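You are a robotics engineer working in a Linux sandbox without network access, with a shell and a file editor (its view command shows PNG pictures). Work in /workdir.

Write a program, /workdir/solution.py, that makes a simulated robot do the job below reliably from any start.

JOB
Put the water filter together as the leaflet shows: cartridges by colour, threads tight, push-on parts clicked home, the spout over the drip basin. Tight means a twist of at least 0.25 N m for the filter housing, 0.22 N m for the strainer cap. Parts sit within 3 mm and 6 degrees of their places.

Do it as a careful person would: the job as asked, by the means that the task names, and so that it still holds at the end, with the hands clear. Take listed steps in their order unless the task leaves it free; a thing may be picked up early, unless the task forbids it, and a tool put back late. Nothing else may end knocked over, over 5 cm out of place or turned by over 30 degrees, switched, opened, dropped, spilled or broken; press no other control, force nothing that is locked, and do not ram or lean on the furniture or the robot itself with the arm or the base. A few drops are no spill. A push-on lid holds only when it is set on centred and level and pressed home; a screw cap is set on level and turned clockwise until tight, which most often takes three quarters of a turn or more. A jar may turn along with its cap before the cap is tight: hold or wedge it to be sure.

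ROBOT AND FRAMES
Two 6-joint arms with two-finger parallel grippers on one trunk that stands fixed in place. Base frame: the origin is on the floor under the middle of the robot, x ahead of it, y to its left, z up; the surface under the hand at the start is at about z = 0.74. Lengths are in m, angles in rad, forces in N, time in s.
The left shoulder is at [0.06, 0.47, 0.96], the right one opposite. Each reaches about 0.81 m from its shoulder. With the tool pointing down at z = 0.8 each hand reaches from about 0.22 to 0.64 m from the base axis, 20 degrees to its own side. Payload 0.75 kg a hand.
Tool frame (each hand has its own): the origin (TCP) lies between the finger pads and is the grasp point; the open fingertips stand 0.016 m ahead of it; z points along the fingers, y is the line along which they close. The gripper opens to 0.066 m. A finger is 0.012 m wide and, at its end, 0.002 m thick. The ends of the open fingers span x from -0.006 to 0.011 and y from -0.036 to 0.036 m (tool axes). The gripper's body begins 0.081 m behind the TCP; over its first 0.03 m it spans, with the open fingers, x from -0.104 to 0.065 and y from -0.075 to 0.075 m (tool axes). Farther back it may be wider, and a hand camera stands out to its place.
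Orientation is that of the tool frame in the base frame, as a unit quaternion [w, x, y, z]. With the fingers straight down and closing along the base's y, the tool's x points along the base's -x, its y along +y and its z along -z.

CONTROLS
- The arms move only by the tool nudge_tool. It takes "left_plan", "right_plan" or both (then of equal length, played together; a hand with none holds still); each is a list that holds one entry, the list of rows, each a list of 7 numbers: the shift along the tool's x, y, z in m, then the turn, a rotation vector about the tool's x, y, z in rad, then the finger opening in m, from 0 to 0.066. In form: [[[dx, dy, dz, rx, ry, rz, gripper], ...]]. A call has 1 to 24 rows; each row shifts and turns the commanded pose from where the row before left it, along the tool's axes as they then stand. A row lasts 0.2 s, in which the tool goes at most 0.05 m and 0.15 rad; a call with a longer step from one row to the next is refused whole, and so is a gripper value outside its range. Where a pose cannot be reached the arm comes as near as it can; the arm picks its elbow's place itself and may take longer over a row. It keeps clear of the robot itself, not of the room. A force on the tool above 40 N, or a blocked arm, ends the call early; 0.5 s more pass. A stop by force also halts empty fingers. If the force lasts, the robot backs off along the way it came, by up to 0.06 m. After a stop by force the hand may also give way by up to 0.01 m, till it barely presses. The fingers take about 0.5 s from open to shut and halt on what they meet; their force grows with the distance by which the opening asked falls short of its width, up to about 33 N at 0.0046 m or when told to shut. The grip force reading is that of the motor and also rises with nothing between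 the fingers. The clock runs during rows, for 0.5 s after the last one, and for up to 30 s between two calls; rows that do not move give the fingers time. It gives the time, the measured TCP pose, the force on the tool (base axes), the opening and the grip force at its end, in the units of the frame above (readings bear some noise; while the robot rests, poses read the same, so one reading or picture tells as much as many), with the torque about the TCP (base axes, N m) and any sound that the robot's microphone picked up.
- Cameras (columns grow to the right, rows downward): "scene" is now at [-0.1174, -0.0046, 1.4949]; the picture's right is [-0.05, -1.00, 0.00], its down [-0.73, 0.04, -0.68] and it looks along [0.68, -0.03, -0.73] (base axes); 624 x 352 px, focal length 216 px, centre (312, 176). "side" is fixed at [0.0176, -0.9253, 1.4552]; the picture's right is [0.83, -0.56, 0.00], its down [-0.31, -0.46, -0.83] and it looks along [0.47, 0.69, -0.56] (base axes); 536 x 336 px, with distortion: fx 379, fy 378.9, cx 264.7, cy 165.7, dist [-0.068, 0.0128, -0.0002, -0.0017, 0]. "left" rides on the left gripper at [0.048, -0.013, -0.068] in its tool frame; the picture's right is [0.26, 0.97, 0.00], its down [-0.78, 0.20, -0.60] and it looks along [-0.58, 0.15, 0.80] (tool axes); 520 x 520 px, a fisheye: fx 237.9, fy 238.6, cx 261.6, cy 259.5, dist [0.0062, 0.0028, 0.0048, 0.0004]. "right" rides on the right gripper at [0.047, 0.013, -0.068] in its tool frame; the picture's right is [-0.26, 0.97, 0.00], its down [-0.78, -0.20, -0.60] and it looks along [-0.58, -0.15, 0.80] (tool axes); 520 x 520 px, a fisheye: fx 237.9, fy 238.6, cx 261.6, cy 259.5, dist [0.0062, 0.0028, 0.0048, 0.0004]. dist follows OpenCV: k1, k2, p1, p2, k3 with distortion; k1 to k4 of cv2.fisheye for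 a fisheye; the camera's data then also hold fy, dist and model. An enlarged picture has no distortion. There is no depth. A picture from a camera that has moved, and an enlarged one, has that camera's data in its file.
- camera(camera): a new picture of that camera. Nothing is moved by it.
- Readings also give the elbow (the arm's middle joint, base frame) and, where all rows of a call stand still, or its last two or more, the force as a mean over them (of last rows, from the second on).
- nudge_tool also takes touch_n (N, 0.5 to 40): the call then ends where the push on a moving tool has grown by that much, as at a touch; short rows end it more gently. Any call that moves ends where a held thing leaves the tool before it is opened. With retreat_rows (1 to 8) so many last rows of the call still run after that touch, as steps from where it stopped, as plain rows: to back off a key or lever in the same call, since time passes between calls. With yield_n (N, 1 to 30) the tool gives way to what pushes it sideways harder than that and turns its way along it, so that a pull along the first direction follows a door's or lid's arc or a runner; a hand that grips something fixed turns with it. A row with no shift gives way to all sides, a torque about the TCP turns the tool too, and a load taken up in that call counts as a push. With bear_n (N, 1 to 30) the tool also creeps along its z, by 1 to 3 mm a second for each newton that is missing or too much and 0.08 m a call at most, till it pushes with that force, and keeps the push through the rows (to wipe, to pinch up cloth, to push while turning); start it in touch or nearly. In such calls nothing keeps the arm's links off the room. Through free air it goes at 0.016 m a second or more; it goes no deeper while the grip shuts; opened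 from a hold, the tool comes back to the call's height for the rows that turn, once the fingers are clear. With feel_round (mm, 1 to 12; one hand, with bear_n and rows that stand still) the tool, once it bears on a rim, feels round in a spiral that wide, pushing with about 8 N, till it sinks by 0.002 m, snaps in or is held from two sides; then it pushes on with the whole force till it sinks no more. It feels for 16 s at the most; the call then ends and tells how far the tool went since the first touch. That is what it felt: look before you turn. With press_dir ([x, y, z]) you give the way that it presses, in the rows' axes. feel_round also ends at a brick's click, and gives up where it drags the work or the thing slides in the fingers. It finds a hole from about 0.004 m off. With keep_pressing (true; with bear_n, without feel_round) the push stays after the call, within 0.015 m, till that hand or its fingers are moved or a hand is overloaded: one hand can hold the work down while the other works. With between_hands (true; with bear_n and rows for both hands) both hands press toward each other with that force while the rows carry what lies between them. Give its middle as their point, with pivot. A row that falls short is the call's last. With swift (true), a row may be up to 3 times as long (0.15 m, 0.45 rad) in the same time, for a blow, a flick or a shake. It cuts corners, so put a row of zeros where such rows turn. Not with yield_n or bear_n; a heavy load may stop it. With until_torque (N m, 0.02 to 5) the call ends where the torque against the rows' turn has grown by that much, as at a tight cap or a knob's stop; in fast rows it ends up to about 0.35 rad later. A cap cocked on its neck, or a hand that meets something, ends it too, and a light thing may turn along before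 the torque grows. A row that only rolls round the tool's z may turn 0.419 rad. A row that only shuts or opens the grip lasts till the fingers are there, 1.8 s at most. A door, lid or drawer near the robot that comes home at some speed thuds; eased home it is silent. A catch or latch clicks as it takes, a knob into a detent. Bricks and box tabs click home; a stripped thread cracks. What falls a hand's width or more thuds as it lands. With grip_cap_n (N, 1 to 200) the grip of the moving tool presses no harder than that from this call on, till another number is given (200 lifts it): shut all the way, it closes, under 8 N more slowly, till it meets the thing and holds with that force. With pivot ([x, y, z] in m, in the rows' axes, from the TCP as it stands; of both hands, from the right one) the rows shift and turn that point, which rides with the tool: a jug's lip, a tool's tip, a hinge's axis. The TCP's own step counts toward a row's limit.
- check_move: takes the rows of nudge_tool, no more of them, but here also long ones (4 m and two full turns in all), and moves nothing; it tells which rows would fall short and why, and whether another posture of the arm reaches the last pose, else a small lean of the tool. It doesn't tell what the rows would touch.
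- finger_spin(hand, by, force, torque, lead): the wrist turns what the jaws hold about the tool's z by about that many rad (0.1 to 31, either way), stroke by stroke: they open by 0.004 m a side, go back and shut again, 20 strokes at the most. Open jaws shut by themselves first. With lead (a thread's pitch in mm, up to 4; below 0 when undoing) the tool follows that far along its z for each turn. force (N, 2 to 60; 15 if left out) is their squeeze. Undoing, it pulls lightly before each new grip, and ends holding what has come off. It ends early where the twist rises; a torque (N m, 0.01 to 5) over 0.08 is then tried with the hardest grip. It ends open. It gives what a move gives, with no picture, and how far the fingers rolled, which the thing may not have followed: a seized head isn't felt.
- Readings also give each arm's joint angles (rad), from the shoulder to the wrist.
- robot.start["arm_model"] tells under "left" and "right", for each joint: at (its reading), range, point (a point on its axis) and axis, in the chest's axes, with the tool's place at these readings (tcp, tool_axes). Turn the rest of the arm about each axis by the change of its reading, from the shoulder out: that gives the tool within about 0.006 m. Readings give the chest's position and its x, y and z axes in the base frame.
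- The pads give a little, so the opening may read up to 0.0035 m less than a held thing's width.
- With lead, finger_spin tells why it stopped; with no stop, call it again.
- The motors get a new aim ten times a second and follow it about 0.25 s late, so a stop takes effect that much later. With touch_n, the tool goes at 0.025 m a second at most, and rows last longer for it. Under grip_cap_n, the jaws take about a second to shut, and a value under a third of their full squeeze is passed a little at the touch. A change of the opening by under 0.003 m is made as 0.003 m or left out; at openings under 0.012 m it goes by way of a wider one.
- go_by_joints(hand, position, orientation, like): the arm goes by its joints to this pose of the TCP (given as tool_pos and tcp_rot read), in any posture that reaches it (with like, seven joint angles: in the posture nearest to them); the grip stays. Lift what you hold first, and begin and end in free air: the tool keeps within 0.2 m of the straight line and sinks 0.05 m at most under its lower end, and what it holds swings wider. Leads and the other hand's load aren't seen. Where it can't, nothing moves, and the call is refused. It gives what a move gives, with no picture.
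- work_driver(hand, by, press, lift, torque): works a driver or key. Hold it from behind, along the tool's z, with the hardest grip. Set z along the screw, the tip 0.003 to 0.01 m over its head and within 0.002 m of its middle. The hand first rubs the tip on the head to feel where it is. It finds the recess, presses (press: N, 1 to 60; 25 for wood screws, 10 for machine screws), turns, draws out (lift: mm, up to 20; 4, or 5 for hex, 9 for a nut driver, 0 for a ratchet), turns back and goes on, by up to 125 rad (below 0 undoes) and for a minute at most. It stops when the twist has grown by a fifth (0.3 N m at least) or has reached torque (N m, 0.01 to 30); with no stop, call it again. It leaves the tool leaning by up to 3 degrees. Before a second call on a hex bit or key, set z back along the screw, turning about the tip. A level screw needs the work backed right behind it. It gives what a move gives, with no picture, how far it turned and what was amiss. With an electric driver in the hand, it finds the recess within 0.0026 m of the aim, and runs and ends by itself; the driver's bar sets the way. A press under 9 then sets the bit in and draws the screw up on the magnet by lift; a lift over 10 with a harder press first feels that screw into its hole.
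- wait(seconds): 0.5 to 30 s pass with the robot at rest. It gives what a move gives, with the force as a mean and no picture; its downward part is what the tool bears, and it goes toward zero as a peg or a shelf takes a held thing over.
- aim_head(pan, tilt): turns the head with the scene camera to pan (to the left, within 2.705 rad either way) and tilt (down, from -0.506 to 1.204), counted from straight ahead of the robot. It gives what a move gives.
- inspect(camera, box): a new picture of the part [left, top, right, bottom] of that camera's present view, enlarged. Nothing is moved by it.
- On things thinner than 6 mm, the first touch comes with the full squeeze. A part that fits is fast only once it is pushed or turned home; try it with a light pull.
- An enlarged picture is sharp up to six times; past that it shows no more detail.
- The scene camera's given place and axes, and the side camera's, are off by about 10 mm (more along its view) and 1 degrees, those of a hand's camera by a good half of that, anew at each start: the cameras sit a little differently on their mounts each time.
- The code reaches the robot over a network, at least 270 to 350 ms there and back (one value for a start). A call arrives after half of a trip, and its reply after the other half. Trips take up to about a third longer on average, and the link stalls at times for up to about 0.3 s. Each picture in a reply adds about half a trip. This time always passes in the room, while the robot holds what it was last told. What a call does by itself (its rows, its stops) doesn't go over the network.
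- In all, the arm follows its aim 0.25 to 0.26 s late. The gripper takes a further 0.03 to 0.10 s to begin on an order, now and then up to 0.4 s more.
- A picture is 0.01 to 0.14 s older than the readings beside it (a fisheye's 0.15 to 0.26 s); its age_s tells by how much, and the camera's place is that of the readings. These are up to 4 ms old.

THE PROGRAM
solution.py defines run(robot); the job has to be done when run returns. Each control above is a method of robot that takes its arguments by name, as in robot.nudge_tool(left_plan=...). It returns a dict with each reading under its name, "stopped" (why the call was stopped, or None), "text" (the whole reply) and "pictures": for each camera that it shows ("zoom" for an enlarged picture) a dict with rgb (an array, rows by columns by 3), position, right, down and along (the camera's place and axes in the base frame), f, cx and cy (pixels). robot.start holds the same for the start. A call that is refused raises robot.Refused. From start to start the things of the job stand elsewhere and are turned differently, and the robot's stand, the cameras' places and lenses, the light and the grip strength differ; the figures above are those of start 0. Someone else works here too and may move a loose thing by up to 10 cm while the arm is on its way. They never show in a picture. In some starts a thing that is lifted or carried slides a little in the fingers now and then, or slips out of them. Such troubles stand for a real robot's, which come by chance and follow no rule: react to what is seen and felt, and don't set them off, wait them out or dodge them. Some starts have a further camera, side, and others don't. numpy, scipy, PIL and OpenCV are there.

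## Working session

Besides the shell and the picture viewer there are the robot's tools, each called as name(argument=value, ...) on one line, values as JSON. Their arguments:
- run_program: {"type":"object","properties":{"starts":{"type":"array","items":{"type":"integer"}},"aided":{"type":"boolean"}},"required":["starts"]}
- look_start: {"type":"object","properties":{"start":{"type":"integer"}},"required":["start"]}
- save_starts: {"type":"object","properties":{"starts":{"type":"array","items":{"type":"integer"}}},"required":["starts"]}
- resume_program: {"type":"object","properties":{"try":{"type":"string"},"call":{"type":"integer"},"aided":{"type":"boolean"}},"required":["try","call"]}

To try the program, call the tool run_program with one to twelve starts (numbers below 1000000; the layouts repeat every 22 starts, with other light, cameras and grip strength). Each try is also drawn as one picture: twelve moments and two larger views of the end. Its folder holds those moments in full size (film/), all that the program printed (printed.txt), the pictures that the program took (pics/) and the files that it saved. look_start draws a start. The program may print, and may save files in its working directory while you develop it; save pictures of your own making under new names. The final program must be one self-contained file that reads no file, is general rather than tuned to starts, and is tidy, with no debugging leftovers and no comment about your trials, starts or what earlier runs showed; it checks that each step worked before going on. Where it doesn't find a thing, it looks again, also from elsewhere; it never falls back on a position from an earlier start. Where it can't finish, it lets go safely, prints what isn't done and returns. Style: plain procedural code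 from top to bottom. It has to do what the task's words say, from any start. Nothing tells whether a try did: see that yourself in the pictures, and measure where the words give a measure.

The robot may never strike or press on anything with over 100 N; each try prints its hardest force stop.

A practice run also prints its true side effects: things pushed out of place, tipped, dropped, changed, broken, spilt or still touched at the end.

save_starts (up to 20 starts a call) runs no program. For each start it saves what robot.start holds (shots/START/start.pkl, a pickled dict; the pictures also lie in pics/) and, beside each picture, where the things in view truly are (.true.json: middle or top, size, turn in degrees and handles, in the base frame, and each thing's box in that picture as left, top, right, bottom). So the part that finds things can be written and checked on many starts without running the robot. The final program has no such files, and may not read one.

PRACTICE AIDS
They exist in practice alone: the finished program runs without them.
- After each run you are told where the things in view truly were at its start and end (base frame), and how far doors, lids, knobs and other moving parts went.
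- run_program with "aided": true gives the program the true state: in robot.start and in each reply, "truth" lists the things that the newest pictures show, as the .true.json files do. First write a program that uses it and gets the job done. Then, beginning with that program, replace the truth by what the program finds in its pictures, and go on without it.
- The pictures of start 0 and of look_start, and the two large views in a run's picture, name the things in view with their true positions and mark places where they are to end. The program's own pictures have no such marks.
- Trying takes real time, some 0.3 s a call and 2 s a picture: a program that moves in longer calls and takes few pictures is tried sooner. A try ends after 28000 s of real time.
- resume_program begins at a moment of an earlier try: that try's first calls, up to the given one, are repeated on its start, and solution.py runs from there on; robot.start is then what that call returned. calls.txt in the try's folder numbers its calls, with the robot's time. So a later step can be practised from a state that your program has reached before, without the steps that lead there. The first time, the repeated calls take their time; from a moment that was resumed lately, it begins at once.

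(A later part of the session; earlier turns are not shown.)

```bash
cd /workdir; cat src/j_*.py
```

```text
# ---------------------------------------------------------------- putting a held part on its seat

# The joints stick and have play, so a part comes to its seat from one side only, in two long steps, and with the elbow at rest.
RUN_UP, ELBOW_SLACK = np.array([0.001, 0.003]), (-0.009, 0.002)
HOVER = 0.014
TRIAL_OFFSETS = 0.0008 * np.array([(0, 0), (1, 0), (-1, 0), (0, 0), (0, 1), (0, -1), (2, 0), (-2, 0), (1, 1), (-1, -1), (1, -1), (-1, 1),
                                   (0, 0), (3, 0), (-3, 0), (0, 2), (0, -2), (2, 1), (-2, -1), (2, -1), (-2, 1)])
PRESS_FORCES = (20, 28, 33, 33)


def level_axes(hand, T):
    """The level directions at T in towards a hand's shoulder and across."""
    inward = unit((shoulder(hand) - T[:3, 3]) * [1, 1, 0])
    return np.array([inward, np.cross(UP, inward)])


def foot_of(kind):
    return surface_points(kind)[:, 2].min() * UP


def still_to_go(hand, T):
    """How far the foot of the held part is from its place at T: inwards, across and down."""
    foot = foot_of(ARMS[hand]["holds"]["kind"])
    return np.vstack([level_axes(hand, T), -UP]) @ (apply(T, foot) - apply(held_pose(hand), foot))


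def see_seat(hand, views, seat):
    """Where the hand sees a seat, given in the base's frame. The grid's goes by the basin, which has play in its frame."""
    base = see_base(hand, views)
    if ARMS[hand]["holds"]["kind"] != "grid":
        return base @ seat
    basin = next(part for part in ROOM["parts"] if part["kind"] == "basin")
    views = as_if_exact(views, base)
    others = hidden_by(hand, views[0], basin) + moved(views[0]["tool"] @ ARMS[hand]["grip"], SHAPES["grid"])
    T, share = fit_part(views, "basin", basin["T"], others, [0.001, 0.001, 0.0003, 0.002, 0.002, 0.02], 12)
    if share > 0.4:
        basin["T"] = pose([*T[:2, 3], basin["T"][2, 3]], levelled(T)[:3, :3])
    yaw = wrap(heading(basin["T"][:3, 0]) - heading((ROOM["base"] @ seat)[:3, 0]), np.pi / 2)
    return base @ pose(seat[:3, 3] + (inv(ROOM["base"]) @ basin["T"] - basin["seat"])[:3, 3] * [1, 1, 0], rot_z(yaw) @ seat[:3, :3])


def sinking(hand):
    """How the held part's foot, and how the commanded pose, shift with the aims of the three big joints while the elbow sticks."""
    arm = ARMS[hand]
    T, points, _ = chain(hand, arm["angles"])
    foot = apply(T, apply(arm["grip"], foot_of(arm["holds"]["kind"])))
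    at_wrist, at_foot = [jacobian(hand, arm["angles"], point)[:3, :3] for point in (points[3], foot)]
    return at_wrist - at_foot * [0, 0, 1], at_wrist


def line_up(robot, hand, seat, seen, height, run_up):
    """Holds the part this high over its seat, with or without the run-up to it, going by pictures that show both.

    Returns the seat as the hand sees it, or None if the part is gone or has slid so that it can't be put on.
    """
    arm = ARMS[hand]
    part, axes = arm["holds"], level_axes(hand, seen)
    rise = 0.005 if part["kind"] == "ring" else 0.014
    for _ in range(4):
        shifts = sinking(hand)[1][:, 1:]
        by_shoulder, by_elbow = np.clip(axes[0] @ shifts / -shifts[2], -1, 1)
        short_by = run_up * (RUN_UP + [by_shoulder * (height - part["sink"]), 0])
        ready = shifted(seen, height * UP - short_by @ axes) @ inv(arm["grip"])
        above = shifted(ready, rise * UP - run_up * np.array([rise * (by_shoulder + by_elbow) / 2, RUN_UP[1]]) @ axes)
        if height_over(hand, seen) < height - 0.004:
            slide(robot, hand, shifted(tool(hand), (above - tool(hand))[2, 3] * UP), stride=0.005)
        if not (still_held(hand) and slide(robot, hand, above, ready, stride=0.004) and still_held(hand)):
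            return None
        views = [look(robot, hand), look_at(robot, hand, part["kind"], held_pose(hand))]
        see_grip(hand, views)
        seen = see_seat(hand, views, seat)
        if np.isinf(tool_costs(hand, seen[None] @ inv(arm["grip"]), arm["width"], surroundings(), height, True)[0]):
            return None
        to_go, askew = still_to_go(hand, seen) - [*short_by, height], difference(seen, held_pose(hand))[3:] / DEG
        square = np.hypot(*askew[:2]) < 1.5 and (abs(askew[2]) < 0.7 or len(spins(part["kind"])) != 4)
        if square and (abs(to_go) < ([0.0016, 0.003, 0.005] if run_up else [0.003, 0.003, 0.006])).all():
            break
    return seen


def lower(robot, hand, T):
    """Lowers the held part past the rim of its seat at T and, unless it is stopped there, right down. Returns how high it stays."""
    rim, axes, slack = ARMS[hand]["holds"]["sink"], np.vstack([level_axes(hand, T), -UP]), 0
    for last in (False, True):
        moves, commands = sinking(hand)
        moves, to_go = axes @ moves, still_to_go(hand, T) - [0, 0, rim]
        step = np.linalg.solve(moves, to_go)
        step[0] *= not last or step[0] * ARMS[hand]["way"][0] > 0.001
        step[2] = np.clip(step[2] * (1 + 0.5 * last) + slack, *ELBOW_SLACK) - slack
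        step[1] += ((to_go[2] + 0.006 if last else to_go[2] / 2) - moves[2] @ step) / moves[2, 1]
        slack += step[2]
        glide(robot, hand, commands @ step)
        if not still_held(hand):
            return np.inf
    if 0.001 < still_to_go(hand, T)[2] < rim - 0.0025:
        glide(robot, hand, -(still_to_go(hand, T)[2] + 0.004) * UP)
    return still_to_go(hand, T)[2] if still_held(hand) else np.inf


def put_on(robot, hand, seen):
    """Brings the held part down on its seat; where it meets the rim it is raised and tried again. False if it has to be regripped."""
    arm = ARMS[hand]
    part, seat = arm["holds"], inv(ROOM["base"]) @ seen
    hover = part["sink"] + HOVER * (0.6 if part["kind"] == "ring" else 1)
    if part["kind"] in HEADROOM:
        seen = line_up(robot, hand, seat, seen, headroom(part), False)
        if seen is None or not slide(robot, hand, shifted(seen, (hover + 0.008) * UP) @ inv(arm["grip"]), stride=0.006):
            return False
    for offset in TRIAL_OFFSETS @ level_axes(hand, seen) @ ROOM["base"][:3, :3]:
        seen = line_up(robot, hand, shifted(seat, offset), seen, hover, True)
        if seen is None:
            return False
        height = lower(robot, hand, seen)
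        if 0.003 < height < part["sink"] - 0.006 and part["kind"] != "ring":
            push(robot, hand, apply(arm["grip"], np.zeros(3)), 12)
            height = min(height_over(hand, seen), 0.002)
        if not still_held(hand):
            return False
        if height < (0.009 if part["kind"] == "ring" else 0.003):
            let_go(robot, hand)
            return True
    return False


def clicked(part):
    return part["kind"] in CLICKED and HEARD["clicks"] > part["clicks"]


def seated(robot, hand, part):
    """Looks whether a part that was let go rests on its seat, however it is turned about its axis, and notes where it is."""
    kind, released = part["kind"], inv(ROOM["base"]) @ part["T"]
    part.update(T=ROOM["base"] @ pose(part["seat"][:3, 3], levelled(released)[:3, :3]), on=True)
    views = [look(robot, hand), look_at(robot, hand, kind, part["T"])]
    views = as_if_exact(views, see_base(hand, views))
    others, released = hidden_by(hand, views[0], part), ROOM["base"] @ released
    lean = 0.03 if part["sink"] > 0.01 and kind != "ring" else 0.003
    home, share = fit_part(views, kind, part["T"], others, [0.0007, 0.0007, 0.001, lean, lean, 0.1], 12)
    loose, other = max([fit_part(views, kind, T, others, [0.004, 0.004, 0.004, 0.12, 0.12, 0.1], 32) for T in (part["T"], released)],
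                       key=lambda result: result[1])
    off = apply(loose, foot_of(kind)) - apply(part["T"], foot_of(kind))
    astray = np.hypot(*off[:2]) > 0.003 or off[2] > np.clip(0.4 * part["sink"], 0.0018, 0.003) or np.arccos(loose[2, 2]) > 3 * DEG + 2 * lean
    if clicked(part) or share > 0.3 and not (astray and other > 1.15 * share + 0.02):
        part.update(T=home, level=True)
        return True
    part.update(T=loose if other > 0.4 else None, last=loose, level=False, on=False)
    return False


# ---------------------------------------------------------------- turning and pressing parts home

STROKE_STEP = 8 * DEG


def widest_swing(part, angle):
    """The hand, the grip's width and the tool's poses in the base's frame for the longest swing, of up to angle, about a part's axis."""
    tools, widths, for_mounting = grips(part["kind"])
    solids, best = surroundings(part), (0, None)
    round_part = len(spins(part["kind"])) > 4
    steps = int(abs(angle) / STROKE_STEP - 0.01) + 1
    turns = np.arange(steps + 1 + 45 * round_part) * angle / steps
    for hand, width in itertools.product(SIDE, np.unique(widths[for_mounting])):
        swings = levelled(part["T"]) @ pose(R=rot_z(turns)) @ tools[for_mounting & (widths == width)][:, None]
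        cost = tool_costs(hand, swings.reshape(-1, 4, 4), width, solids, 0.01).reshape(swings.shape[:2])
        fine = (np.maximum(cost[:, 1:], cost[:, :-1]) < 8) & (abs(np.diff(angles_for(hand, swings), axis=1)).max(2) < 0.45)
        for first in range(len(turns) - steps):
            lengths = np.cumprod(fine[:, first:first + steps], 1).sum(1)
            for k in np.flatnonzero(lengths):
                worth = lengths[k] / (1 + 0.1 * cost[k, first:first + lengths[k] + 1].mean())
                if worth > best[0]:
                    best = (worth, (hand, width, inv(ROOM["base"]) @ swings[k, first:first + lengths[k] + 1]))
    return best[1]


def reach_for(robot, hand, at):
    """Goes to where a tool pose, given in the base's frame, is backed off. Returns the base as the hand sees it there."""
    ARMS[hand]["opening"] = WIDE_OPEN
    travel(robot, hand, angles_for(hand, ROOM["base"] @ at @ pose([0, 0, -BACK_OFF])))
    return see_base(hand, [look(robot, hand)])


def stroke(robot, hand, axis, steps, twist_wanted):
    """Turns the gripped part clockwise about an upright axis, till the twist stops it. Returns how far, and whether it did.

    The base is loose and gives way to every stroke, so each one also draws it a little back to where it first stood.
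    """
    start = tool(hand)
    drift = np.clip(0.4 * (ROOM["home"] - ROOM["base"])[:3, 3], -0.003, 0.003)
    poses = np.array([shifted(turned_about(axis, rot_z(-k * STROKE_STEP)) @ start, drift * k / steps - 0.002 * UP) for k in range(1, steps + 1)])
    path = angles_for(hand, poses)
    reply = follow(robot, hand, path[np.cumprod(~np.isnan(path).any(1)) > 0], rest=0, free=False, until_torque=twist_wanted)
    return -difference(tool(hand), start)[5], "torque" in str(reply["stopped"])


def screw_tight(robot, part):
    """Turns a seated part clockwise, stroke by stroke, till it is right down and two strokes in a row end against the twist."""
    pitch, depth, twist_wanted = THREADS[part["kind"]]
    plan = widest_swing(part, -144 * DEG)
    if plan is None:
        return False
    hand, width, swing = plan
    turned = 0.0
    for _ in range(3):
        base, stops = reach_for(robot, hand, swing[0]), 0
        approach(robot, hand, shifted(base @ swing[0], -min(turned / (2 * np.pi) * pitch, depth) * UP), width)
        for _ in range(int(1.5 * depth / pitch * 2 * np.pi / STROKE_STEP / (len(swing) - 1)) + 2):
            set_opening(robot, hand, 0, grip_cap_n=200)
            if ARMS[hand]["gap"] < width - 0.008:
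                break
            angle, stopped = stroke(robot, hand, (base @ part["seat"])[:3, 3], len(swing) - 1, twist_wanted)
            turned, stops = turned + angle, stops + 1 if stopped else 0
            ARMS[hand]["opening"] = opening_for(width)
            ease(robot, hand)
            sunk = min(turned / (2 * np.pi) * pitch, depth)
            part["T"] = shifted(seat_of(part), -sunk * UP)
            if stops == 2:
                break
            base = see_base(hand, [look(robot, hand)])
            reached = int(np.clip(angle / STROKE_STEP, 0, len(swing) - 1))
            path = angles_for(hand, shifted(base @ swing[reached::-1], -sunk * UP))
            follow(robot, hand, path[~np.isnan(path).any(1)])
        ARMS[hand]["opening"] = opening_for(width)
        back_off(robot, hand)
        if stops == 2 and screwed_down(robot, hand, part) > depth - 0.002:
            return True
    return False


def screwed_down(robot, hand, part):
    """How far a threaded part is seen to have sunk from where it was put on."""
    views = [look(robot, hand), look_at(robot, hand, part["kind"], part["T"])]
    views = as_if_exact(views, see_base(hand, views))
    others, spread = hidden_by(hand, views[0], part), [0.0005, 0.0005, 0.002, 0.003, 0.003, 0.01]
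    part["T"] = max([fit_part(views, part["kind"], shifted(seat_of(part), -share * THREADS[part["kind"]][1] * UP), others, spread, 16)
                     for share in (0, 0.5, 1)], key=lambda result: result[1])[0]
    return (seat_of(part) - part["T"])[2, 3]


def turn_left(part):
    """How far a seated part still has to turn about its axis."""
    return wrap(heading(seat_of(part)[:3, 0]) - heading(part["T"][:3, 0]))


def swivel(robot, part):
    """Turns a seated spout or elbow till it points the way that the leaflet shows."""
    for _ in range(6):
        plan = widest_swing(part, turn_left(part)) if abs(turn_left(part)) > 2.5 * DEG else None
        if plan is None:
            break
        hand, width, swing = plan
        grip = inv(ROOM["base"] @ swing[0]) @ levelled(part["T"])
        swing = reach_for(robot, hand, swing[0]) @ swing
        approach(robot, hand, swing[0], width)
        set_opening(robot, hand, 0, grip_cap_n=200)
        ARMS[hand].update(holds=part, grip=grip, width=width, slipped=False)
        path = angles_for(hand, swing[1:])
        follow(robot, hand, path[~np.isnan(path).any(1)], rest=2, free=False)
        let_go(robot, hand)
        if not seated(robot, hand, part):
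            return False
    return abs(turn_left(part)) < 5 * DEG


def pressing_pose(part):
    """The hand, the tool's pose in the base's frame and its point with which a part is best pressed: on its top or the spout's collar."""
    top = 0.032 if part["kind"] == "spout" else surface_points(part["kind"])[:, 2].max()
    tools, points = touching(apply(part["T"], top * UP))
    width = 0.01 if part["kind"] == "spout" else -0.012
    solids = surroundings(part) + shape_of(part)[3:] * (part["kind"] == "spout")
    cost = np.array([tool_costs(hand, tools, width, solids, 0.01) + 4 * angles_for(hand, tools)[:, 3] ** 2 for hand in SIDE])
    side, k = np.unravel_index(np.nanargmin(cost), cost.shape)
    return (list(SIDE)[side], inv(ROOM["base"]) @ tools[k], points[k]) if np.isfinite(cost[side, k]) else None


def press_home(robot, part):
    """Presses a seated part, harder each time, till it is heard to click."""
    plan = pressing_pose(part)
    if plan is None or clicked(part):
        return clicked(part)
    hand, at, point = plan
    at = reach_for(robot, hand, at) @ at
    if part["kind"] == "spout":
        approach(robot, hand, shifted(at, 0.003 * UP), 0.01)
        set_opening(robot, hand, 0, grip_cap_n=200)
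    else:
        ARMS[hand]["opening"] = 0
        slide(robot, hand, shifted(at, 0.012 * UP))
        trim(robot, hand, shifted(at, 0.005 * UP), point, (0.0015, 0.002, 3 * DEG))
        glide(robot, hand, (at - tool(hand))[2, 3] * UP - 0.003 * UP)
    for force in PRESS_FORCES:
        push(robot, hand, point, force)
        if clicked(part):
            break
    if part["kind"] == "spout":
        set_opening(robot, hand, opening_for(0.01))
    else:
        slide(robot, hand, shifted(tool(hand), 0.012 * UP), stride=0.006)
    back_off(robot, hand)
    return clicked(part)


# ---------------------------------------------------------------- one part, from the table to its place


def look_over(robot, part):
    """Brings the nearer hand to where its camera has a good view of a part's seat. Returns that hand."""
    middle = seat_of(part)[:3, 3]
    hand = min(SIDE, key=lambda side: np.linalg.norm(shoulder(side) - middle))
    at = pose(middle + surface_points(part["kind"])[:, 2].max() * UP, leaning(heading(middle - shoulder(hand)), 20 * DEG))
    ARMS[hand]["opening"] = WIDE_OPEN
    travel(robot, hand, within_reach(hand, at @ pose([0, 0, -0.08])))
    return hand


def bring(robot, part):
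    """Takes a part, regrips it on the table where that is needed, and puts it on its seat. True once it is seen to be there."""
    for _ in range(20):
        if part["T"] is None and not find_again(robot, part):
            return False
        if np.linalg.norm((part["T"] - seat_of(part))[:3, 3]) < 0.012 and upright(part["T"]):
            if seated(robot, look_over(robot, part), part):
                return True
            if part["T"] is None:
                continue
        plan = plan_grip(part)
        if plan is None:
            if free_up(robot, part):
                continue
            return False
        hand, at, width, place, _ = plan
        if not take(robot, hand, part, at, width):
            continue
        if place is None:
            seat = carry(robot, hand, seatings(part), headroom(part))
            if seat is not None and put_on(robot, hand, seat) and seated(robot, hand, part):
                return True
            if seat is not None and still_held(hand):
                slide(robot, hand, shifted(tool(hand), max(headroom(part) - height_over(hand, seat), 0) * UP), stride=0.008)
        if still_held(hand):
            put_down(robot, hand, place)
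    return False


def mount_part(robot, part):
    """Does one step of the leaflet and checks it, beginning again if the part comes off its seat while it is swivelled."""
    kind = part["kind"]
    for _ in range(4):
        if not bring(robot, part):
            return False
        if kind in THREADS:
            return screw_tight(robot, part)
        if len(spins(kind)) > 1 or swivel(robot, part):
            return kind not in CLICKED or press_home(robot, part) or press_home(robot, part)
        if part["on"]:
            return False
    return False
```

```bash
cd /workdir; cat src/h_*.py; cat exp/devlog.py exp/trace.py; cat tools/ed.py tools/dev.py
```

```text
# ---------------------------------------------------------------- getting to know the room and the arms

BASE_MIDDLE = np.array([-0.035, -0.04, 0])


def scene_view(picture):
    view = make_view(picture)
    view["T"] = ROOM["scene_error"] @ view["T"]
    return view


def scene_closely(robot, point, focal=900):
    """An enlarged picture from the head's camera round a point."""
    lens = ROOM["scene_lens"]
    size = np.array(lens["usable"].shape[::-1])
    half = size * lens["f"][0] / focal / 2
    middle = np.clip(project(lens, point), half, size - half)
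    return scene_view(robot.inspect(camera="scene", box=np.append(middle - half, middle + half).tolist())["pictures"]["zoom"])


def find_base(robot):
    """Finds the base and, since it stands level on the table, sets the head's camera right by it."""
    robot.aim_head(pan=0, tilt=0.87)
    ROOM["scene_error"] = np.eye(4)
    lens = ROOM["scene_lens"] = classify(balanced(scene_view(robot.camera(camera="scene")["pictures"]["scene"])))
    ways = [pose(PLATE_TOP * UP, rot_z(yaw * DEG)) for yaw in range(-20, 21, 5)]
    for _, T in search(lens, BASE, ways, grid_of(np.arange(0.33, 0.79, 0.008), np.arange(-0.31, 0.31, 0.008)))[:6]:
        view = scene_closely(robot, apply(T, BASE_MIDDLE), 1000)
        motion, share, _, _ = fit([view], moved(T, BASE), TABLE, apply(T, BASE_MIDDLE), free_motions(0.012, 0.025), 32, 4)
        if share > 0.5:
            seen, eye = motion @ T, view["T"][:3, 3]
            ray = turn_onto(seen[:3, 2], UP) @ (seen[:3, 3] - eye)
            ROOM["base"] = pose(eye + ray * (PLATE_TOP - eye[2]) / ray[2], levelled(seen)[:3, :3])
            ROOM["home"], ROOM["scene_error"] = ROOM["base"], ROOM["base"] @ inv(seen)
            lens["T"] = ROOM["scene_error"] @ lens["T"]
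            return True
    return False


def hide_dark(view):
    """Leaves the broad dark patches of a picture, which are the robot's own, out of use."""
    dark = cv2.morphologyEx(np.uint8(view["image"].max(2) < 55), cv2.MORPH_OPEN, np.ones((19, 19), np.uint8))
    return dict(view, usable=view["usable"] * (1 - cv2.dilate(dark, np.ones((13, 13), np.uint8))))


def learn_mount(hand, views):
    """Finds how the camera sits on the hand from where it shows the fingertips."""
    arm = ARMS[hand]
    merged = dict(views[0], T=arm["told_mount"], image=np.mean([view["image"] for view in views], 0))
    backdrop = [box(3, 3, 0.3, 0.4, "white")]
    guesses = [pose(0.005 * merged["T"][:3, :3] @ shift) for shift in itertools.product((-2, -1, 0, 1, 2), (-2, -1, 0, 1, 2), (-1, 1))]
    fits = [(fit([merged], moved(T, fingertips(arm["gap"])), backdrop, np.zeros(3), 0.006 * np.eye(6)[:3], 20), T) for T in guesses]
    (motion, share, _, _), T = max(fits, key=lambda result: result[0][1])
    arm["mount"] = inv(motion @ T) @ arm["told_mount"]
    return share


def sight_base(hand, view, doubt):
    """Finds the base in a picture from a hand and keeps the camera's place by it, to learn the arm's faults from."""
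    arm = ARMS[hand]
    camera = true_pose(hand, view["angles"]) @ mount(hand)
    view = dict(view, T=camera)
    others = TABLE + moved(true_pose(hand, view["angles"]), fingers(arm["gap"]))
    freedom = free_motions(0.002 + 0.2 * doubt, doubt)
    ticks = [0] if doubt < 0.03 else [-0.06, 0, 0.06]
    guesses = [turned_about(camera[:3, 3], turn(camera[:3, :3] @ [a, b, 0])) for a in ticks for b in ticks]
    fits = [(fit([view], moved(T @ ROOM["base"], BASE), others, camera[:3, 3], freedom, 24, 4), T) for T in guesses]
    (motion, share, count, information), T = max(fits, key=lambda result: result[0][1] * result[0][2] ** 0.5)
    if share < 0.55 or count < 120:
        return False
    spread = freedom.T @ np.linalg.inv(information + 0.01 * np.eye(6)) @ freedom * 4 + free_motions(0.001, 0.0035) ** 2
    arm["sightings"].append((view["angles"], inv(motion @ T) @ camera, np.linalg.inv(np.linalg.cholesky(spread))))
    learn_faults(hand)
    return True


def learn_arm(robot, hand):
    """Looks at the base from several postures, to learn how the hand and its camera really stand."""
    middle, views = apply(ROOM["base"], BASE_MIDDLE), []
    for swing, lean, roll in ((0, 5, 0), (-35, 20, 0), (-25, 42, 20), (0, 38, 0), (25, 42, -20), (35, 20, 0), (0, 15, 45), (0, 15, -45)):
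        azimuth = heading(middle - shoulder(hand)) + swing * DEG
        place = middle + rot_z(azimuth) @ [-0.075 - 0.0008 * lean, 0, 0.18]
        angles = within_reach(hand, pose(place, leaning(azimuth, lean * DEG) @ rot_z(roll * DEG)))
        follow(robot, hand, joint_line(hand, ARMS[hand]["angles"], angles), rest=2)
        views.append(look(robot, hand))
    if learn_mount(hand, views) < 0.4:
        return False
    for _ in range(2):
        views = [view for view in views if not sight_base(hand, hide_dark(view), 0.05 if len(ARMS[hand]["sightings"]) < 2 else 0.015)]
    return len(ARMS[hand]["sightings"]) >= 4




# ---------------------------------------------------------------- finding the parts

PLAIN, CONVINCING = 0.75, 0.45
SEARCH_ORDER = [*FIXTURES, "ring", "spout", "sediment", "membrane", "housing", "carbon", "basin", "grid", "knob", "cap", "elbow", "gauze"]


def mosaic(tiles):
    """One view made of enlarged pictures from one camera."""
    centre = np.max([tile["c"] for tile in tiles], 0)
    size = np.max([centre - tile["c"] + tile["usable"].shape[::-1] for tile in tiles], 0).astype(int)
    whole = dict(tiles[0], c=centre, image=np.zeros((size[1], size[0], 3), np.float32), usable=np.zeros(size[::-1], np.uint8))
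    for tile in map(balanced, tiles):
        shift = np.column_stack([np.eye(2), centre - tile["c"]])
        inside = cv2.warpAffine(tile["usable"], shift, size, flags=cv2.INTER_NEAREST) > 0
        whole["image"][inside], whole["usable"][inside] = cv2.warpAffine(tile["image"], shift, size)[inside], 1
    return whole


def view_table(robot):
    """The whole table, enlarged, as the head's camera sees it with both arms out of the way."""
    for hand in ARMS:
        park(robot, hand)
    lens = ROOM["scene_lens"]
    size = np.array(lens["usable"].shape[::-1]) * lens["f"][0] / 950
    corners = project(lens, [(0.22, 0, TABLE_TOP), (0.56, -0.06, TABLE_TOP), (0.88, 0, TABLE_TOP + 0.1)])
    middle = np.array([corners[1, 0], corners[::2, 1].mean()])
    middles = [middle + 0.98 * size * [column, row] for column in (-1, 0, 1) for row in (-0.5, 0.5)]
    return classify(mosaic([scene_view(robot.inspect(camera="scene", box=[*(m - size / 2), *(m + size / 2)])["pictures"]["zoom"])
                            for m in middles]))


def worth_a_look(part, places, within):
    """Which places lie within a distance of where a part last was, and have not twice turned out to be empty."""
    last = pose() if part["last"] is None else part["last"]
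    distances = [np.linalg.norm(places[..., :2] - T[:2, 3], axis=-1) for T in (last, *part["missed"])]
    return (distances[0] < within) & (sum(distance < 0.015 for distance in distances[1:]) < 2)


def places_to_search(view, part, others, within):
    """The free places on the table, the base's plate or a stand at which a view shows something that may be the part."""
    step = dict(ring=0.0025, leaflet=0.01).get(part["kind"], 0.004)
    places = grid_of(np.arange(0.18, 0.9, step), np.arange(-0.74, 0.64, step))
    places = places[worth_a_look(part, places, within)]
    stands = [shape_of(stand)[0] for stand in map(stand_of, STAND) if stand is not None and part["kind"] not in FIXTURES]
    for slab in moved(ROOM["base"], BASE[:1]) + stands:
        top = slab["T"][2, 3] + slab["half"][2]
        places[distance_to([slab], places + (top - 0.001) * UP) < 0, 2] = top - TABLE_TOP
    points = places + (TABLE_TOP + 0.012) * UP
    shown = in_view(view, points) if len(points) else []
    if part["kind"] == "ring" or not any(shown):
        return places[shown]
    busy = cv2.dilate(np.uint8(view["fits"][..., CLASSES.index("table")] < 0.3), np.ones((9, 9), np.uint8))
    shown &= sample(busy, project(view, points)[:, None], cv2.INTER_NEAREST)[:, 0] > 0
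    return places[shown][distance_to(others, points[shown]) > 0.005]


def likely_poses(part, within):
    """Where to look for a part first: where it last was, on its stand and, if it was lost near its seat, on that."""
    kind, last, stand = part["kind"], part["last"], stand_of(part["kind"])
    likely = [] if stand is None else [stand["T"] @ T for T in ON_STAND[kind]]
    if last is not None:
        likely.append(last)
        if "seat" in part and np.linalg.norm((seat_of(part) - last)[:2, 3]) < 0.06:
            likely += [pose(seat_of(part)[:3, 3] + share * part["sink"] * UP, levelled(last)[:3, :3]) for share in (0, 0.5, 1)]
    taken = [other["T"][:3, 3] for other in ROOM["parts"] if other["kind"] == kind and other["T"] is not None and other is not part]
    return [T for T in likely if worth_a_look(part, T[:3, 3], within) and not any(np.linalg.norm(T[:3, 3] - p) < 0.03 for p in taken)]


def find_part(view, part, others, within=2.0):
    """Looks for a part in a view: where it is likely to be, then all round. Returns how convincing that is, and the pose."""
    kind, last, tilt = part["kind"], part["last"], 0.01 if part["level"] else 0.1
    solids = SHAPES[kind]
    if kind == "board":
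        rings = ON_STAND["ring"] if last is None else [inv(last) @ whereabouts(ring) for ring in ROOM["parts"] if rests_on(part, ring)]
        solids = solids + [solid for T in rings for solid in moved(T, SHAPES["ring"])]
    found = [(0.0, None)] + [verify(view, solids, T, others, tilt) for T in likely_poses(part, within)]
    near = np.arange(-0.024, 0.025, 0.003)
    if last is not None and not part["missed"] and max(score for score, _ in found) < PLAIN:
        found.append(spot(view, solids, [shifted(last, -last[:3, 3] * [1, 1, 0])], grid_of(last[0, 3] + near, last[1, 3] + near), others, tilt))
    for lying in (True, False) if kind in ("housing", "elbow") else (False, True):
        if max(score for score, _ in found) < (CONVINCING if kind == "spout" else PLAIN):
            found.append(spot(view, solids, ways_to_rest(kind, lying), places_to_search(view, part, others, within), others, tilt))
    return max(found, key=lambda option: option[0])


def find_parts(view, parts, hidden=()):
    """Looks for these parts, the plainest first, and once more for those that the others may have been hiding."""
    for needed in (PLAIN, CONVINCING):
        for part in sorted(parts, key=lambda part: SEARCH_ORDER.index(part["kind"])):
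            if part["T"] is None:
                score, T = find_part(view, part, TABLE + surroundings() + list(hidden))
                if score > (CONVINCING if part["kind"] in (*FIXTURES, "spout") else needed):
                    part.update(T=T, last=T)


def shift_base(T):
    """Notes that the base, with all that is on it, has slid to about T."""
    level = pose([*T[:2, 3], PLATE_TOP], rot_z(heading(T[:3, 0])))
    for part in ROOM["parts"]:
        if part["on"]:
            part["T"] = level @ inv(ROOM["base"]) @ part["T"]
    ROOM["base"] = level


def seek_base(view, others, within):
    """Looks for the base, with what is on it, round where it was. Returns its pose, None if the view doesn't show it."""
    load = [solid for part in ROOM["parts"] if part["on"] for solid in moved(inv(ROOM["base"]), shape_of(part))]
    ticks = np.arange(-within, within, 0.005)
    ways = [pose(PLATE_TOP * UP, rot_z(yaw * DEG) @ ROOM["base"][:3, :3]) for yaw in range(-15, 16, 3)]
    score, T = spot(view, BASE + load, ways, grid_of(*ROOM["base"][:2, 3, None] + ticks), others)
    return T if score > CONVINCING else None


def survey(robot):
    """Looks over the table for all loose things. One that is hidden now is taken to be where it was."""
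    view = view_table(robot)
    base = seek_base(view, TABLE, 0.13)
    if base is not None and np.linalg.norm((base - ROOM["base"])[:3, 3]) > 0.004:
        shift_base(base)
    loose = [part for part in ROOM["parts"] if not part["on"]]
    before = [part["T"] for part in loose]
    for part, T in zip(loose, before):
        if T is not None and verify(view, SHAPES[part["kind"]], T, TABLE + surroundings(part))[0] < CONVINCING:
            part.update(T=None, last=T, level=part["kind"] in FIXTURES)
    find_parts(view, loose)
    for part, T in zip(loose, before):
        if part["T"] is None and T is not None:
            part.update(T=T, level=True)


def find_again(robot, part):
    """Looks for a part that is not where it was: with the head's camera, then with the hands' from over the table."""
    survey(robot)
    spots = [(x, y) for x in (0.42, 0.62) for y in (-0.45, -0.15, 0.15, 0.42)] + [(0.76, y) for y in (-0.4, -0.1, 0.15, 0.4)]
    last = ROOM["base"] if part["last"] is None else part["last"]
    for x, y in sorted(spots, key=lambda at: np.linalg.norm(last[:2, 3] - at)):
        if part["T"] is not None:
            break
        hand = "left" if y > 0 else "right"
        azimuth = heading([x, y, 0] - shoulder(hand))
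        ARMS[hand]["opening"] = WIDE_OPEN
        travel(robot, hand, within_reach(hand, pose([x, y, 1.02] - 0.13 * rot_z(azimuth)[:, 0], leaning(azimuth, 0))))
        view = classify(balanced(look(robot, hand)))
        find_parts(view, [part], moved(view["tool"], fingers(WIDE_OPEN)))
    return part["T"] is not None
# ---- development only: logging
import pickle, time, os, traceback
np.set_printoptions(precision=4, suppress=True, linewidth=220)
CALLS, DEV = [], {}
LOG = open('log.txt', 'w', buffering=1)
FITLOG = open('fitlog.txt', 'w', buffering=1)
FITFILE = open('fits.pkl', 'wb')
def say(*a): print(*a, file=LOG)
class Logged:
    def __init__(self, robot):
        self.robot, self.start, self.Refused, self.n, self.clock = robot, robot.start, robot.Refused, 0, 0
        self.truth = robot.start.get('truth')
    def __getattr__(self, name):
        f = getattr(self.robot, name)
        def call(**kw):
            try: r = f(**kw)
            except self.Refused as e:
                say('   [%d]' % self.n, name, 'REFUSED', str(e)[:200]); raise
            self.n += 1
            if r.get('truth') is not None: self.truth = r['truth']
            if 'clock' in r: self.clock = r['clock']
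            for c, p in (r.get('pictures') or {}).items(): p['tag'] = '%03d_%s' % (self.n, c)
            CALLS.append(dict(n=self.n, name=name, kw=kw, reply={k: v for k, v in r.items() if k != 'pictures'}, aim={h: ARMS[h].get('aim') for h in ARMS}, way={h: ARMS[h]['way'].copy() for h in ARMS}))
            stop = str(r.get('stopped') or '')
            if (stop and 'torque grew' not in stop) or r.get('heard') or 'out of reach' in r.get('text', ''):
                say('   [%d]' % self.n, name, 'stopped=%s' % stop[:90] if stop else '', 'heard=%s' % r.get('heard') if r.get('heard') else '', 'OUT OF REACH' if 'out of reach' in r.get('text', '') else '')
            return r
        return call
def dump(name='calls.pkl', what=None):
    pickle.dump(CALLS if what is None else what, open(name, 'wb'))
_make_view = make_view
def make_view(picture): return dict(_make_view(picture), tag=picture.get('tag'))
_fit = fit
def fit(views, solids, others, centre, freedom, reach=12, rounds=3):
    r = _fit(views, solids, others, centre, freedom, reach, rounds)
    DEV['lastfit'] = r
    if 'tool' in views[0] and DEV.get('fits'):
        k = DEV['k'] = DEV.get('k', -1) + 1
        import sys
        pickle.dump(dict(n=DEV['robot'].n, views=[{a: b for a, b in v.items() if a not in ('image', 'fits', 'usable')} for v in views], solids=solids, others=others, centre=centre, freedom=freedom, reach=reach, result=r), FITFILE); FITFILE.flush()
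        print('fit %d call %d %s/%s: %d solids share %.2f n %.0f' % (k, DEV['robot'].n, sys._getframe(2).f_code.co_name, sys._getframe(1).f_code.co_name, len(solids), r[1], r[2]), 'move', mm(apply(r[0], centre) - centre), np.round(turn_vector(r[0][:3, :3]) / DEG, 1), file=FITLOG)
    return r
def mm(v): return np.round(np.asarray(v) * 1e3, 1)
def checkpoint(robot):
    slim = lambda lens: {k: v for k, v in lens.items() if k not in ('fits', 'image')}
    dump('ck_%d.pkl' % robot.n, ({h: dict(a, lens=slim(a['lens'])) for h, a in ARMS.items()}, dict(ROOM, scene_lens=slim(ROOM['scene_lens'])), robot.n, HEARD)); dump()
def restore(robot, path):
    arms, room, robot.n, heard = pickle.load(open(path, 'rb')); ARMS.update(arms); ROOM.update(room); HEARD.update(heard)
NAMES={'seal ring':'ring','sediment cartridge':'sediment','carbon cartridge':'carbon','membrane cartridge':'membrane','gauze strainer':'gauze','drip basin':'basin','drip grid':'grid','filter housing':'housing','strainer cap':'cap','inlet elbow':'elbow','tap knob':'knob','swan-neck spout':'spout'}
# ---- development only: tracing of the steps
LOWERLOG = open('lowerlog.txt', 'w', buffering=1)
def tru(kind, T):
    robot = DEV['robot']
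    if not robot.truth or T is None: return ''
    c = [t for t in robot.truth if NAMES.get(t['name']) == kind]
    if not c: return 'true?'
    t = min(c, key=lambda t: np.linalg.norm(np.array(t['centre']) - T[:3, 3]))
    return 'true %d %d %d t%d y%d' % (*np.round(np.array(t['centre']) * 1e3), t['tilt'], t['yaw'])
def fm(v, k=1e3, f='%.1f'): return '(' + ' '.join(f % x for x in np.ravel(v) * k) + ')'
def at_(T): return 'None' if T is None else fm(T[:3, 3], f='%.0f') + ('' if T[2, 2] > 0.995 else 't%d' % (np.arccos(T[2, 2]) / DEG))
def traced(name, before=None):
    def deco(after):
        f = globals()[name]
        def g(*a, **kw):
            b = before(*a, **kw) if before else None
            t0 = time.process_time(); r = f(*a, **kw); DEV['dt'] = time.process_time() - t0; DEV['b'] = b
            try: line = after(r, *a, **kw)
            except Exception: line = traceback.format_exc()
            if line is not None: say('[%d %ds] %s %s' % (DEV['robot'].n, DEV['robot'].clock, name, line))
            return r
        globals()[name] = g
    return deco
def ori(hand, T): return '%d/%d' % (np.arccos(-T[2, 2]) / DEG, wrap(heading(T[:3, 2]) - heading(T[:3, 3] - shoulder(hand))) / DEG)
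@traced('find_base')
def _(r, robot): return '%s %s %.1f' % (r, at_(ROOM.get('base')), heading(ROOM['base'][:3, 0]) / DEG if r else 0)
@traced('learn_arm')
def _(r, robot, h):
    arm = ARMS[h]; DEV['fits'] = h == 'right'
    return '%s %s n%d rms %s off %s stand %s' % (h, r, len(arm['sightings']), fm(learn_faults(h).std(0), 1) if r else '', fm(arm['faults'][:6], 1 / DEG), fm(arm['faults'][12:15]))
@traced('survey', lambda robot: [p['T'] for p in ROOM['parts']])
def _(r, robot): return '%.0fs ' % DEV['dt'] + ' '.join('%s%s' % (p['kind'], at_(p['T'])) for p, T in zip(ROOM['parts'], DEV['b']) if p['T'] is None or (T is not None and p['T'] is not T) or (T is None and DEV.get('fits')))
@traced('find_again')
def _(r, robot, part): return '%s %s' % (part['kind'], at_(part['T']))
@traced('plan_grip')
def _(r, part): return part['kind'] + ' ' + at_(part['T']) + (' NONE' if r is None else ' %s w%d %s via %s c%.1f' % (r[0], r[2] * 1e3, ori(r[0], r[1]), None if r[3] is None else at_(r[3]), r[4])) + (' %.0fs' % DEV['dt'] if DEV['dt'] > 5 else '')
@traced('shift_part', lambda robot, part, *a: part['T'])
def _(r, robot, part, *a): return '%s %s %s -> %s' % (r, part['kind'], at_(DEV['b']), at_(part['T']))
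@traced('plan_drawing')
def _(r, part, solids): DEV['drawing'] = 'NONE' if r is None else '%s %s w%d %s' % (r[0], ori(r[0], r[1]), r[2] * 1e3, fm(r[3][:2], f='%.0f'))
@traced('draw', lambda robot, part: (part['T'], tru(part['kind'], part['T'])))
def _(r, robot, part): return '%s %s %s %s -> %s %s' % (part['kind'], DEV['drawing'], at_(DEV['b'][0]), DEV['b'][1], at_(part['T']), tru(part['kind'], DEV['b'][0]))
@traced('locate', lambda robot, hand, part: part['T'])
def _(r, robot, hand, part): return None if r and np.linalg.norm((part['T'] - DEV['b'])[:3, 3]) < 0.008 else '%s %s -> %s' % (r, at_(DEV['b']), at_(part['T']))
@traced('take')
def _(r, robot, hand, part, at, width): return '%s gap %.1f %s' % (r, ARMS[hand]['gap'] * 1e3, tru(part['kind'], at)) if not r or abs(ARMS[hand]['gap'] - width + 0.002) > 0.003 else None
@traced('still_held', lambda hand: ARMS[hand]['holds'])
def _(r, hand): return 'LOST' if DEV['b'] is not None and not r else None
@traced('slide')
def _(r, robot, hand, *goals, **kw): return None if r else 'HELD BACK %s' % fm((tool(hand) - goals[-1])[:3, 3])
@traced('see_grip', lambda hand, views: ARMS[hand]['grip'])
def _(r, hand, views):
    d = difference(ARMS[hand]['grip'], DEV['b'])
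    if np.linalg.norm(d[:3]) > 0.0025 or np.linalg.norm(d[3:]) > 3 * DEG: return '%s%s' % (fm(d[:3]), fm(d[3:], 1 / DEG))
@traced('see_base', lambda hand, views: ROOM['base'])
def _(r, hand, views):
    if r is DEV['b']: return 'HIDDEN'
    d = difference(r, DEV['b'])
    if np.linalg.norm(d[:3]) > 0.005 or abs(d[5]) > 1.5 * DEG: return '%s %s' % (fm(d[:3]), fm(d[3:], 1 / DEG))
@traced('line_up', lambda robot, *a: robot.n)
def _(r, robot, hand, seat, *a):
    DEV['lined'] = '%s c%d' % (ori(hand, tool(hand)), robot.n - DEV['b'])
    if r is not None:
        part = ARMS[hand]['holds']; nominal = r @ inv(seat) @ part['seat']
        DEV['hover'] = (part, true_at(part['kind'], r), level_axes(hand, r), (nominal - held_pose(hand))[:3, 3])
    return 'NONE' if r is None else None
def true_at(kind, T):
    c = [np.array(t['centre']) for t in DEV['robot'].truth or [] if NAMES.get(t['name']) == kind]
    return min(c, key=lambda p: np.linalg.norm(p - T[:3, 3])) if c else None
_still_to_go = still_to_go
def still_to_go(hand, T):
    r = _still_to_go(hand, T); DEV.setdefault('togo', []).append(r); return r
@traced('lower', lambda robot, hand, T: (DEV.update(togo=[]), ARMS[hand]['holds'])[1])
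def _(r, robot, hand, T):
    part, g = DEV['b'], DEV['togo']
    print(robot.n, part['kind'], hand, DEV['lined'], '%.1f' % (r * 1e3), *[fm(x) for x in g], file=LOWERLOG)
    return '%s %.1f of %.0f %s %s' % (DEV['lined'], r * 1e3, part['sink'] * 1e3, ''.join(fm(x) for x in g[:2] + g[2:][-1:]), tru(part['kind'], T) if r > 0.003 else '')
@traced('seated')
def _(r, robot, hand, part, *a):
    hover, now = DEV.pop('hover', [None]), true_at(part['kind'], seat_of(part))
    bias = ' bias %s' % fm(np.vstack([hover[2], UP]) @ (now - hover[1] - hover[3])) if r and hover[0] is part and now is not None and hover[1] is not None else ''
    return '%s %s %s%s' % (r, None if part['T'] is None else fm((part['T'] - seat_of(part))[:3, 3]) + ' t%.1f turn %.0f' % (np.arccos(min(part['T'][2, 2], 1)) / DEG, turn_left(part) / DEG), tru(part['kind'], seat_of(part)), bias)
@traced('widest_swing')
def _(r, part, angle): return 'NONE' if r is None else '%s w%d n%d %s..%s' % (r[0], r[1] * 1e3, len(r[2]) - 1, ori(r[0], ROOM['base'] @ r[2][0]), ori(r[0], ROOM['base'] @ r[2][-1]))
@traced('pressing_pose')
def _(r, part): return 'NONE' if r is None else r[0] + ' ' + ori(r[0], ROOM['base'] @ r[1])
@traced('push')
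def _(r, robot, hand, point, force):
    c = CALLS[-2]['reply']; return '%d F %s moved %s' % (force, fm(c[hand + '_ft_force'], 1, '%.0f'), fm(np.array(c[hand + '_tool_pos']) - CALLS[-3]['reply'].get(hand + '_tool_pos', 0)))
@traced('stroke')
def _(r, robot, hand, axis, steps, twist_wanted):
    c = [c for c in CALLS[-3:] if 'until_torque' in c['kw']][-1]['reply']
    DEV.setdefault('strokes', []).append('%d%s:%d' % (r[0] / DEG, '!' * r[1], 100 * c[hand + '_torque'][2]))
@traced('screwed_down')
def _(r, robot, hand, part): return '%.1f after %s base %s %.1f %s' % (r * 1e3, ' '.join(DEV.pop('strokes', [])), fm((ROOM['base'] - ROOM['home'])[:2, 3]), heading((inv(ROOM['home']) @ ROOM['base'])[:3, 0]) / DEG, tru(part['kind'], seat_of(part)))
@traced('screw_tight')
def _(r, robot, part): return None if r else 'FAILED ' + ' '.join(DEV.pop('strokes', []))
@traced('press_home')
def _(r, robot, part): return '%s %s' % (r, tru(part['kind'], seat_of(part)))
@traced('put_down', lambda robot, hand, place=None: ARMS[hand]['holds'])
def _(r, robot, hand, place=None): return at_(DEV['b']['T'])
@traced('mount_part')
def _(r, robot, part): checkpoint(robot); return '%s %s =====' % (part['kind'], r)
@traced('get_ready')
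def _(r, robot): checkpoint(robot); return '%s =====' % r
_run = run
def run(robot):
    robot = DEV['robot'] = Logged(robot)
    try: _run(robot)
    except Exception: say(traceback.format_exc()); print('CRASH', traceback.format_exc()[-600:])
    finally: FITFILE.close(); say('end [%d] %ds cpu %d' % (robot.n, robot.clock, time.process_time())); dump()
import glob
def _find(a):
    hits=[p for p in sorted(glob.glob('/workdir/src/*.py')) if a in open(p).read()]
    assert len(hits)==1,(hits,a); return hits[0]
def sub(a,b,p=None):
    p=p or _find(a); s=open(p).read(); assert s.count(a)==1,(s.count(a),p,a); open(p,'w').write(s.replace(a,b))
def between(a,b,new,p=None):
    p=p or _find(a); s=open(p).read(); i=s.index(a); j=s.index(b,i+1) if b else len(s); open(p,'w').write(s[:i]+new+s[j:])
def redef(name,new):
    """replaces the def called name"""
    import re
    p=_find('def %s('%name); s=open(p).read(); i=s.index('def %s('%name); m=re.search(r'\n\n\n(?=\S)',s[i:]); j=i+m.start() if m else len(s.rstrip())
    open(p,'w').write(s[:i]+new.strip('\n')+s[j:])
import glob,pickle,sys,os,json
_src=''.join(open(f).read()+'\n' for f in sorted(glob.glob('/workdir/src/*.py')))
exec(compile(_src,'built','exec'),globals())
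np.set_printoptions(precision=4,suppress=True,linewidth=200)
def load_pic(path):
    path=path.replace('.png','').replace('.json','')
    p=json.load(open(path+'.json'))
    for k in('position','right','down','along'): p[k]=np.array(p[k])
    p['rgb']=cv2.imread(path+'.png')[:,:,::-1].copy()
    return p
def overlay(view,solids,others=(),scale=2,gain=1.3,crop=False,img=None,col=(0,255,0)):
    im=cv2.resize(np.uint8(np.clip(view['image']*gain,0,255)),None,fx=scale,fy=scale,interpolation=cv2.INTER_CUBIC) if img is None else img
    e=visible_edges(view,solids,list(others))
    for p,s in zip(e['pixels'],e['step']):
        q=(p+0.5)*scale-0.5
        cv2.circle(im,(int(round(q[0]*16)),int(round(q[1]*16))),12,col if not np.isnan(s[0]) else (255,0,255),-1,cv2.LINE_AA,4)
    if crop and len(e['pixels']):
        lo=np.maximum((e['pixels'].min(0)-15)*scale,0).astype(int); hi=((e['pixels'].max(0)+15)*scale).astype(int)
        im=im[lo[1]:hi[1],lo[0]:hi[0]]
    return im
def sheet(ims,out,cols=3,size=None):
    if size: ims=[cv2.resize(i,None,fx=size/max(i.shape[:2]),fy=size/max(i.shape[:2]),interpolation=cv2.INTER_AREA) for i in ims]
    h=max(i.shape[0] for i in ims); w=max(i.shape[1] for i in ims); rows=(len(ims)+cols-1)//cols
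    W=np.zeros((h*rows,w*cols,3),np.uint8)
    for k,i in enumerate(ims): W[(k//cols)*h:(k//cols)*h+i.shape[0],(k%cols)*w:(k%cols)*w+i.shape[1]]=i
    cv2.imwrite(out,W[:,:,::-1])
def folder(r): return '/workdir/runs/'+r.replace('_','_start')
_FC={}
def load_fits(r):
    if r not in _FC:
        _FC.clear(); _FC[r]=[]; f=open(folder(r)+'/fits.pkl','rb')
        while True:
            try: _FC[r].append(pickle.load(f))
            except Exception: break
    return _FC[r]
def load_fit(r,k):
    F=dict(load_fits(r)[k]); F['views']=[dict(make_view(load_pic(pic_of(r,v['tag'].split('_')[0]))),**v) for v in F['views']]; return F
def load_ck(r,n):
    arms,room,_,heard=pickle.load(open(folder(r)+'/ck_%d.pkl'%n,'rb')); ARMS.update(arms); ROOM.update(room); HEARD.update(heard)
sys.path.insert(0,'/workdir/tools'); from picmap import pic_of
def survey_view(r,first):
    """the mosaic of a survey whose first tile is this call; needs ROOM['scene_error']"""
    return classify(mosaic([scene_view(load_pic(pic_of(r,first+k))) for k in range(6)]))
```

```bash
cd /workdir; nproc; cat tools/gripfits.py; cat tools/showfit.py; cat tools/lg.sh; ls runs | tail -20
```

```text
2
exec(open('/workdir/tools/dev.py').read())
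import re
def kind_of(solids):
    for k,s in SHAPES.items():
        if len(s)==len(solids) and all(a['colour']==b['colour'] and np.allclose(a['half'],b['half']) for a,b in zip(s,solids)): return k
out={}
for r in sys.argv[2:]:
    F=load_fits(r); lines=[l for l in open(folder(r)+'/fitlog.txt') if sys.argv[1] in l]
    by={}
    for l in lines:
        k=int(l.split()[1]); by.setdefault(F[k]['n'],[]).append(F[k])
    for n,fs in by.items(): out.setdefault(kind_of(fs[0]['solids']),[]).append('/'.join('%d'%(100*f['result'][1]) for f in fs))
for k,v in out.items(): print(k,' '.join(v[:40]))
exec(open('/workdir/tools/dev.py').read())
# showfit.py size cols run_start:k[:viewindex][c] ...   (c = crop)
ims=[]
for a in sys.argv[3:]:
    crop=a.endswith('c'); a=a.rstrip('c').split(':')
    F=load_fit(a[0],int(a[1])); v=F['views'][int(a[2]) if len(a)>2 else -1]
    S=int(sys.argv[1]); sol=moved(F['result'][0],F['solids']); sc=S/520
    if crop:
        e=visible_edges(v,sol,F['others'])['pixels']
        if len(e): sc=min(4,S/(np.ptp(e,axis=0).max()+30))
    im=overlay(v,sol,F['others'],scale=sc,crop=crop)[::-1,::-1].copy()
    cv2.putText(im,'%s:%s %.2f'%(a[0],a[1],F['result'][1]),(3,14),0,0.45,(255,255,0),1,cv2.LINE_AA); ims.append(im)
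sheet(ims,'/workdir/view/a.png',int(sys.argv[2]))
#!/bin/bash
# lg.sh run_start [from-pattern] : compact log
sed -n '/get_ready/,$p' /workdir/runs/${1/_/_start}/log.txt | sed 's/nudge_tool stopped=stopped in //; s/; the commanded.*//; s/\([0-9]\) \([0-9]*\)s\]/\1]/' | awk '/plan_grip/{h=$0; next} {if(h)print h; h=""; print}' | cut -c1-${2:-140}
021_start69
021_start70
021_start72
021_start73
022_start69
022_start70
022_start73
022_start77
023_start69
023_start70
023_start73
023_start77
024_start102
024_start104
024_start88
024_start90
024_start91
024_start92
024_start94
024_start98
```

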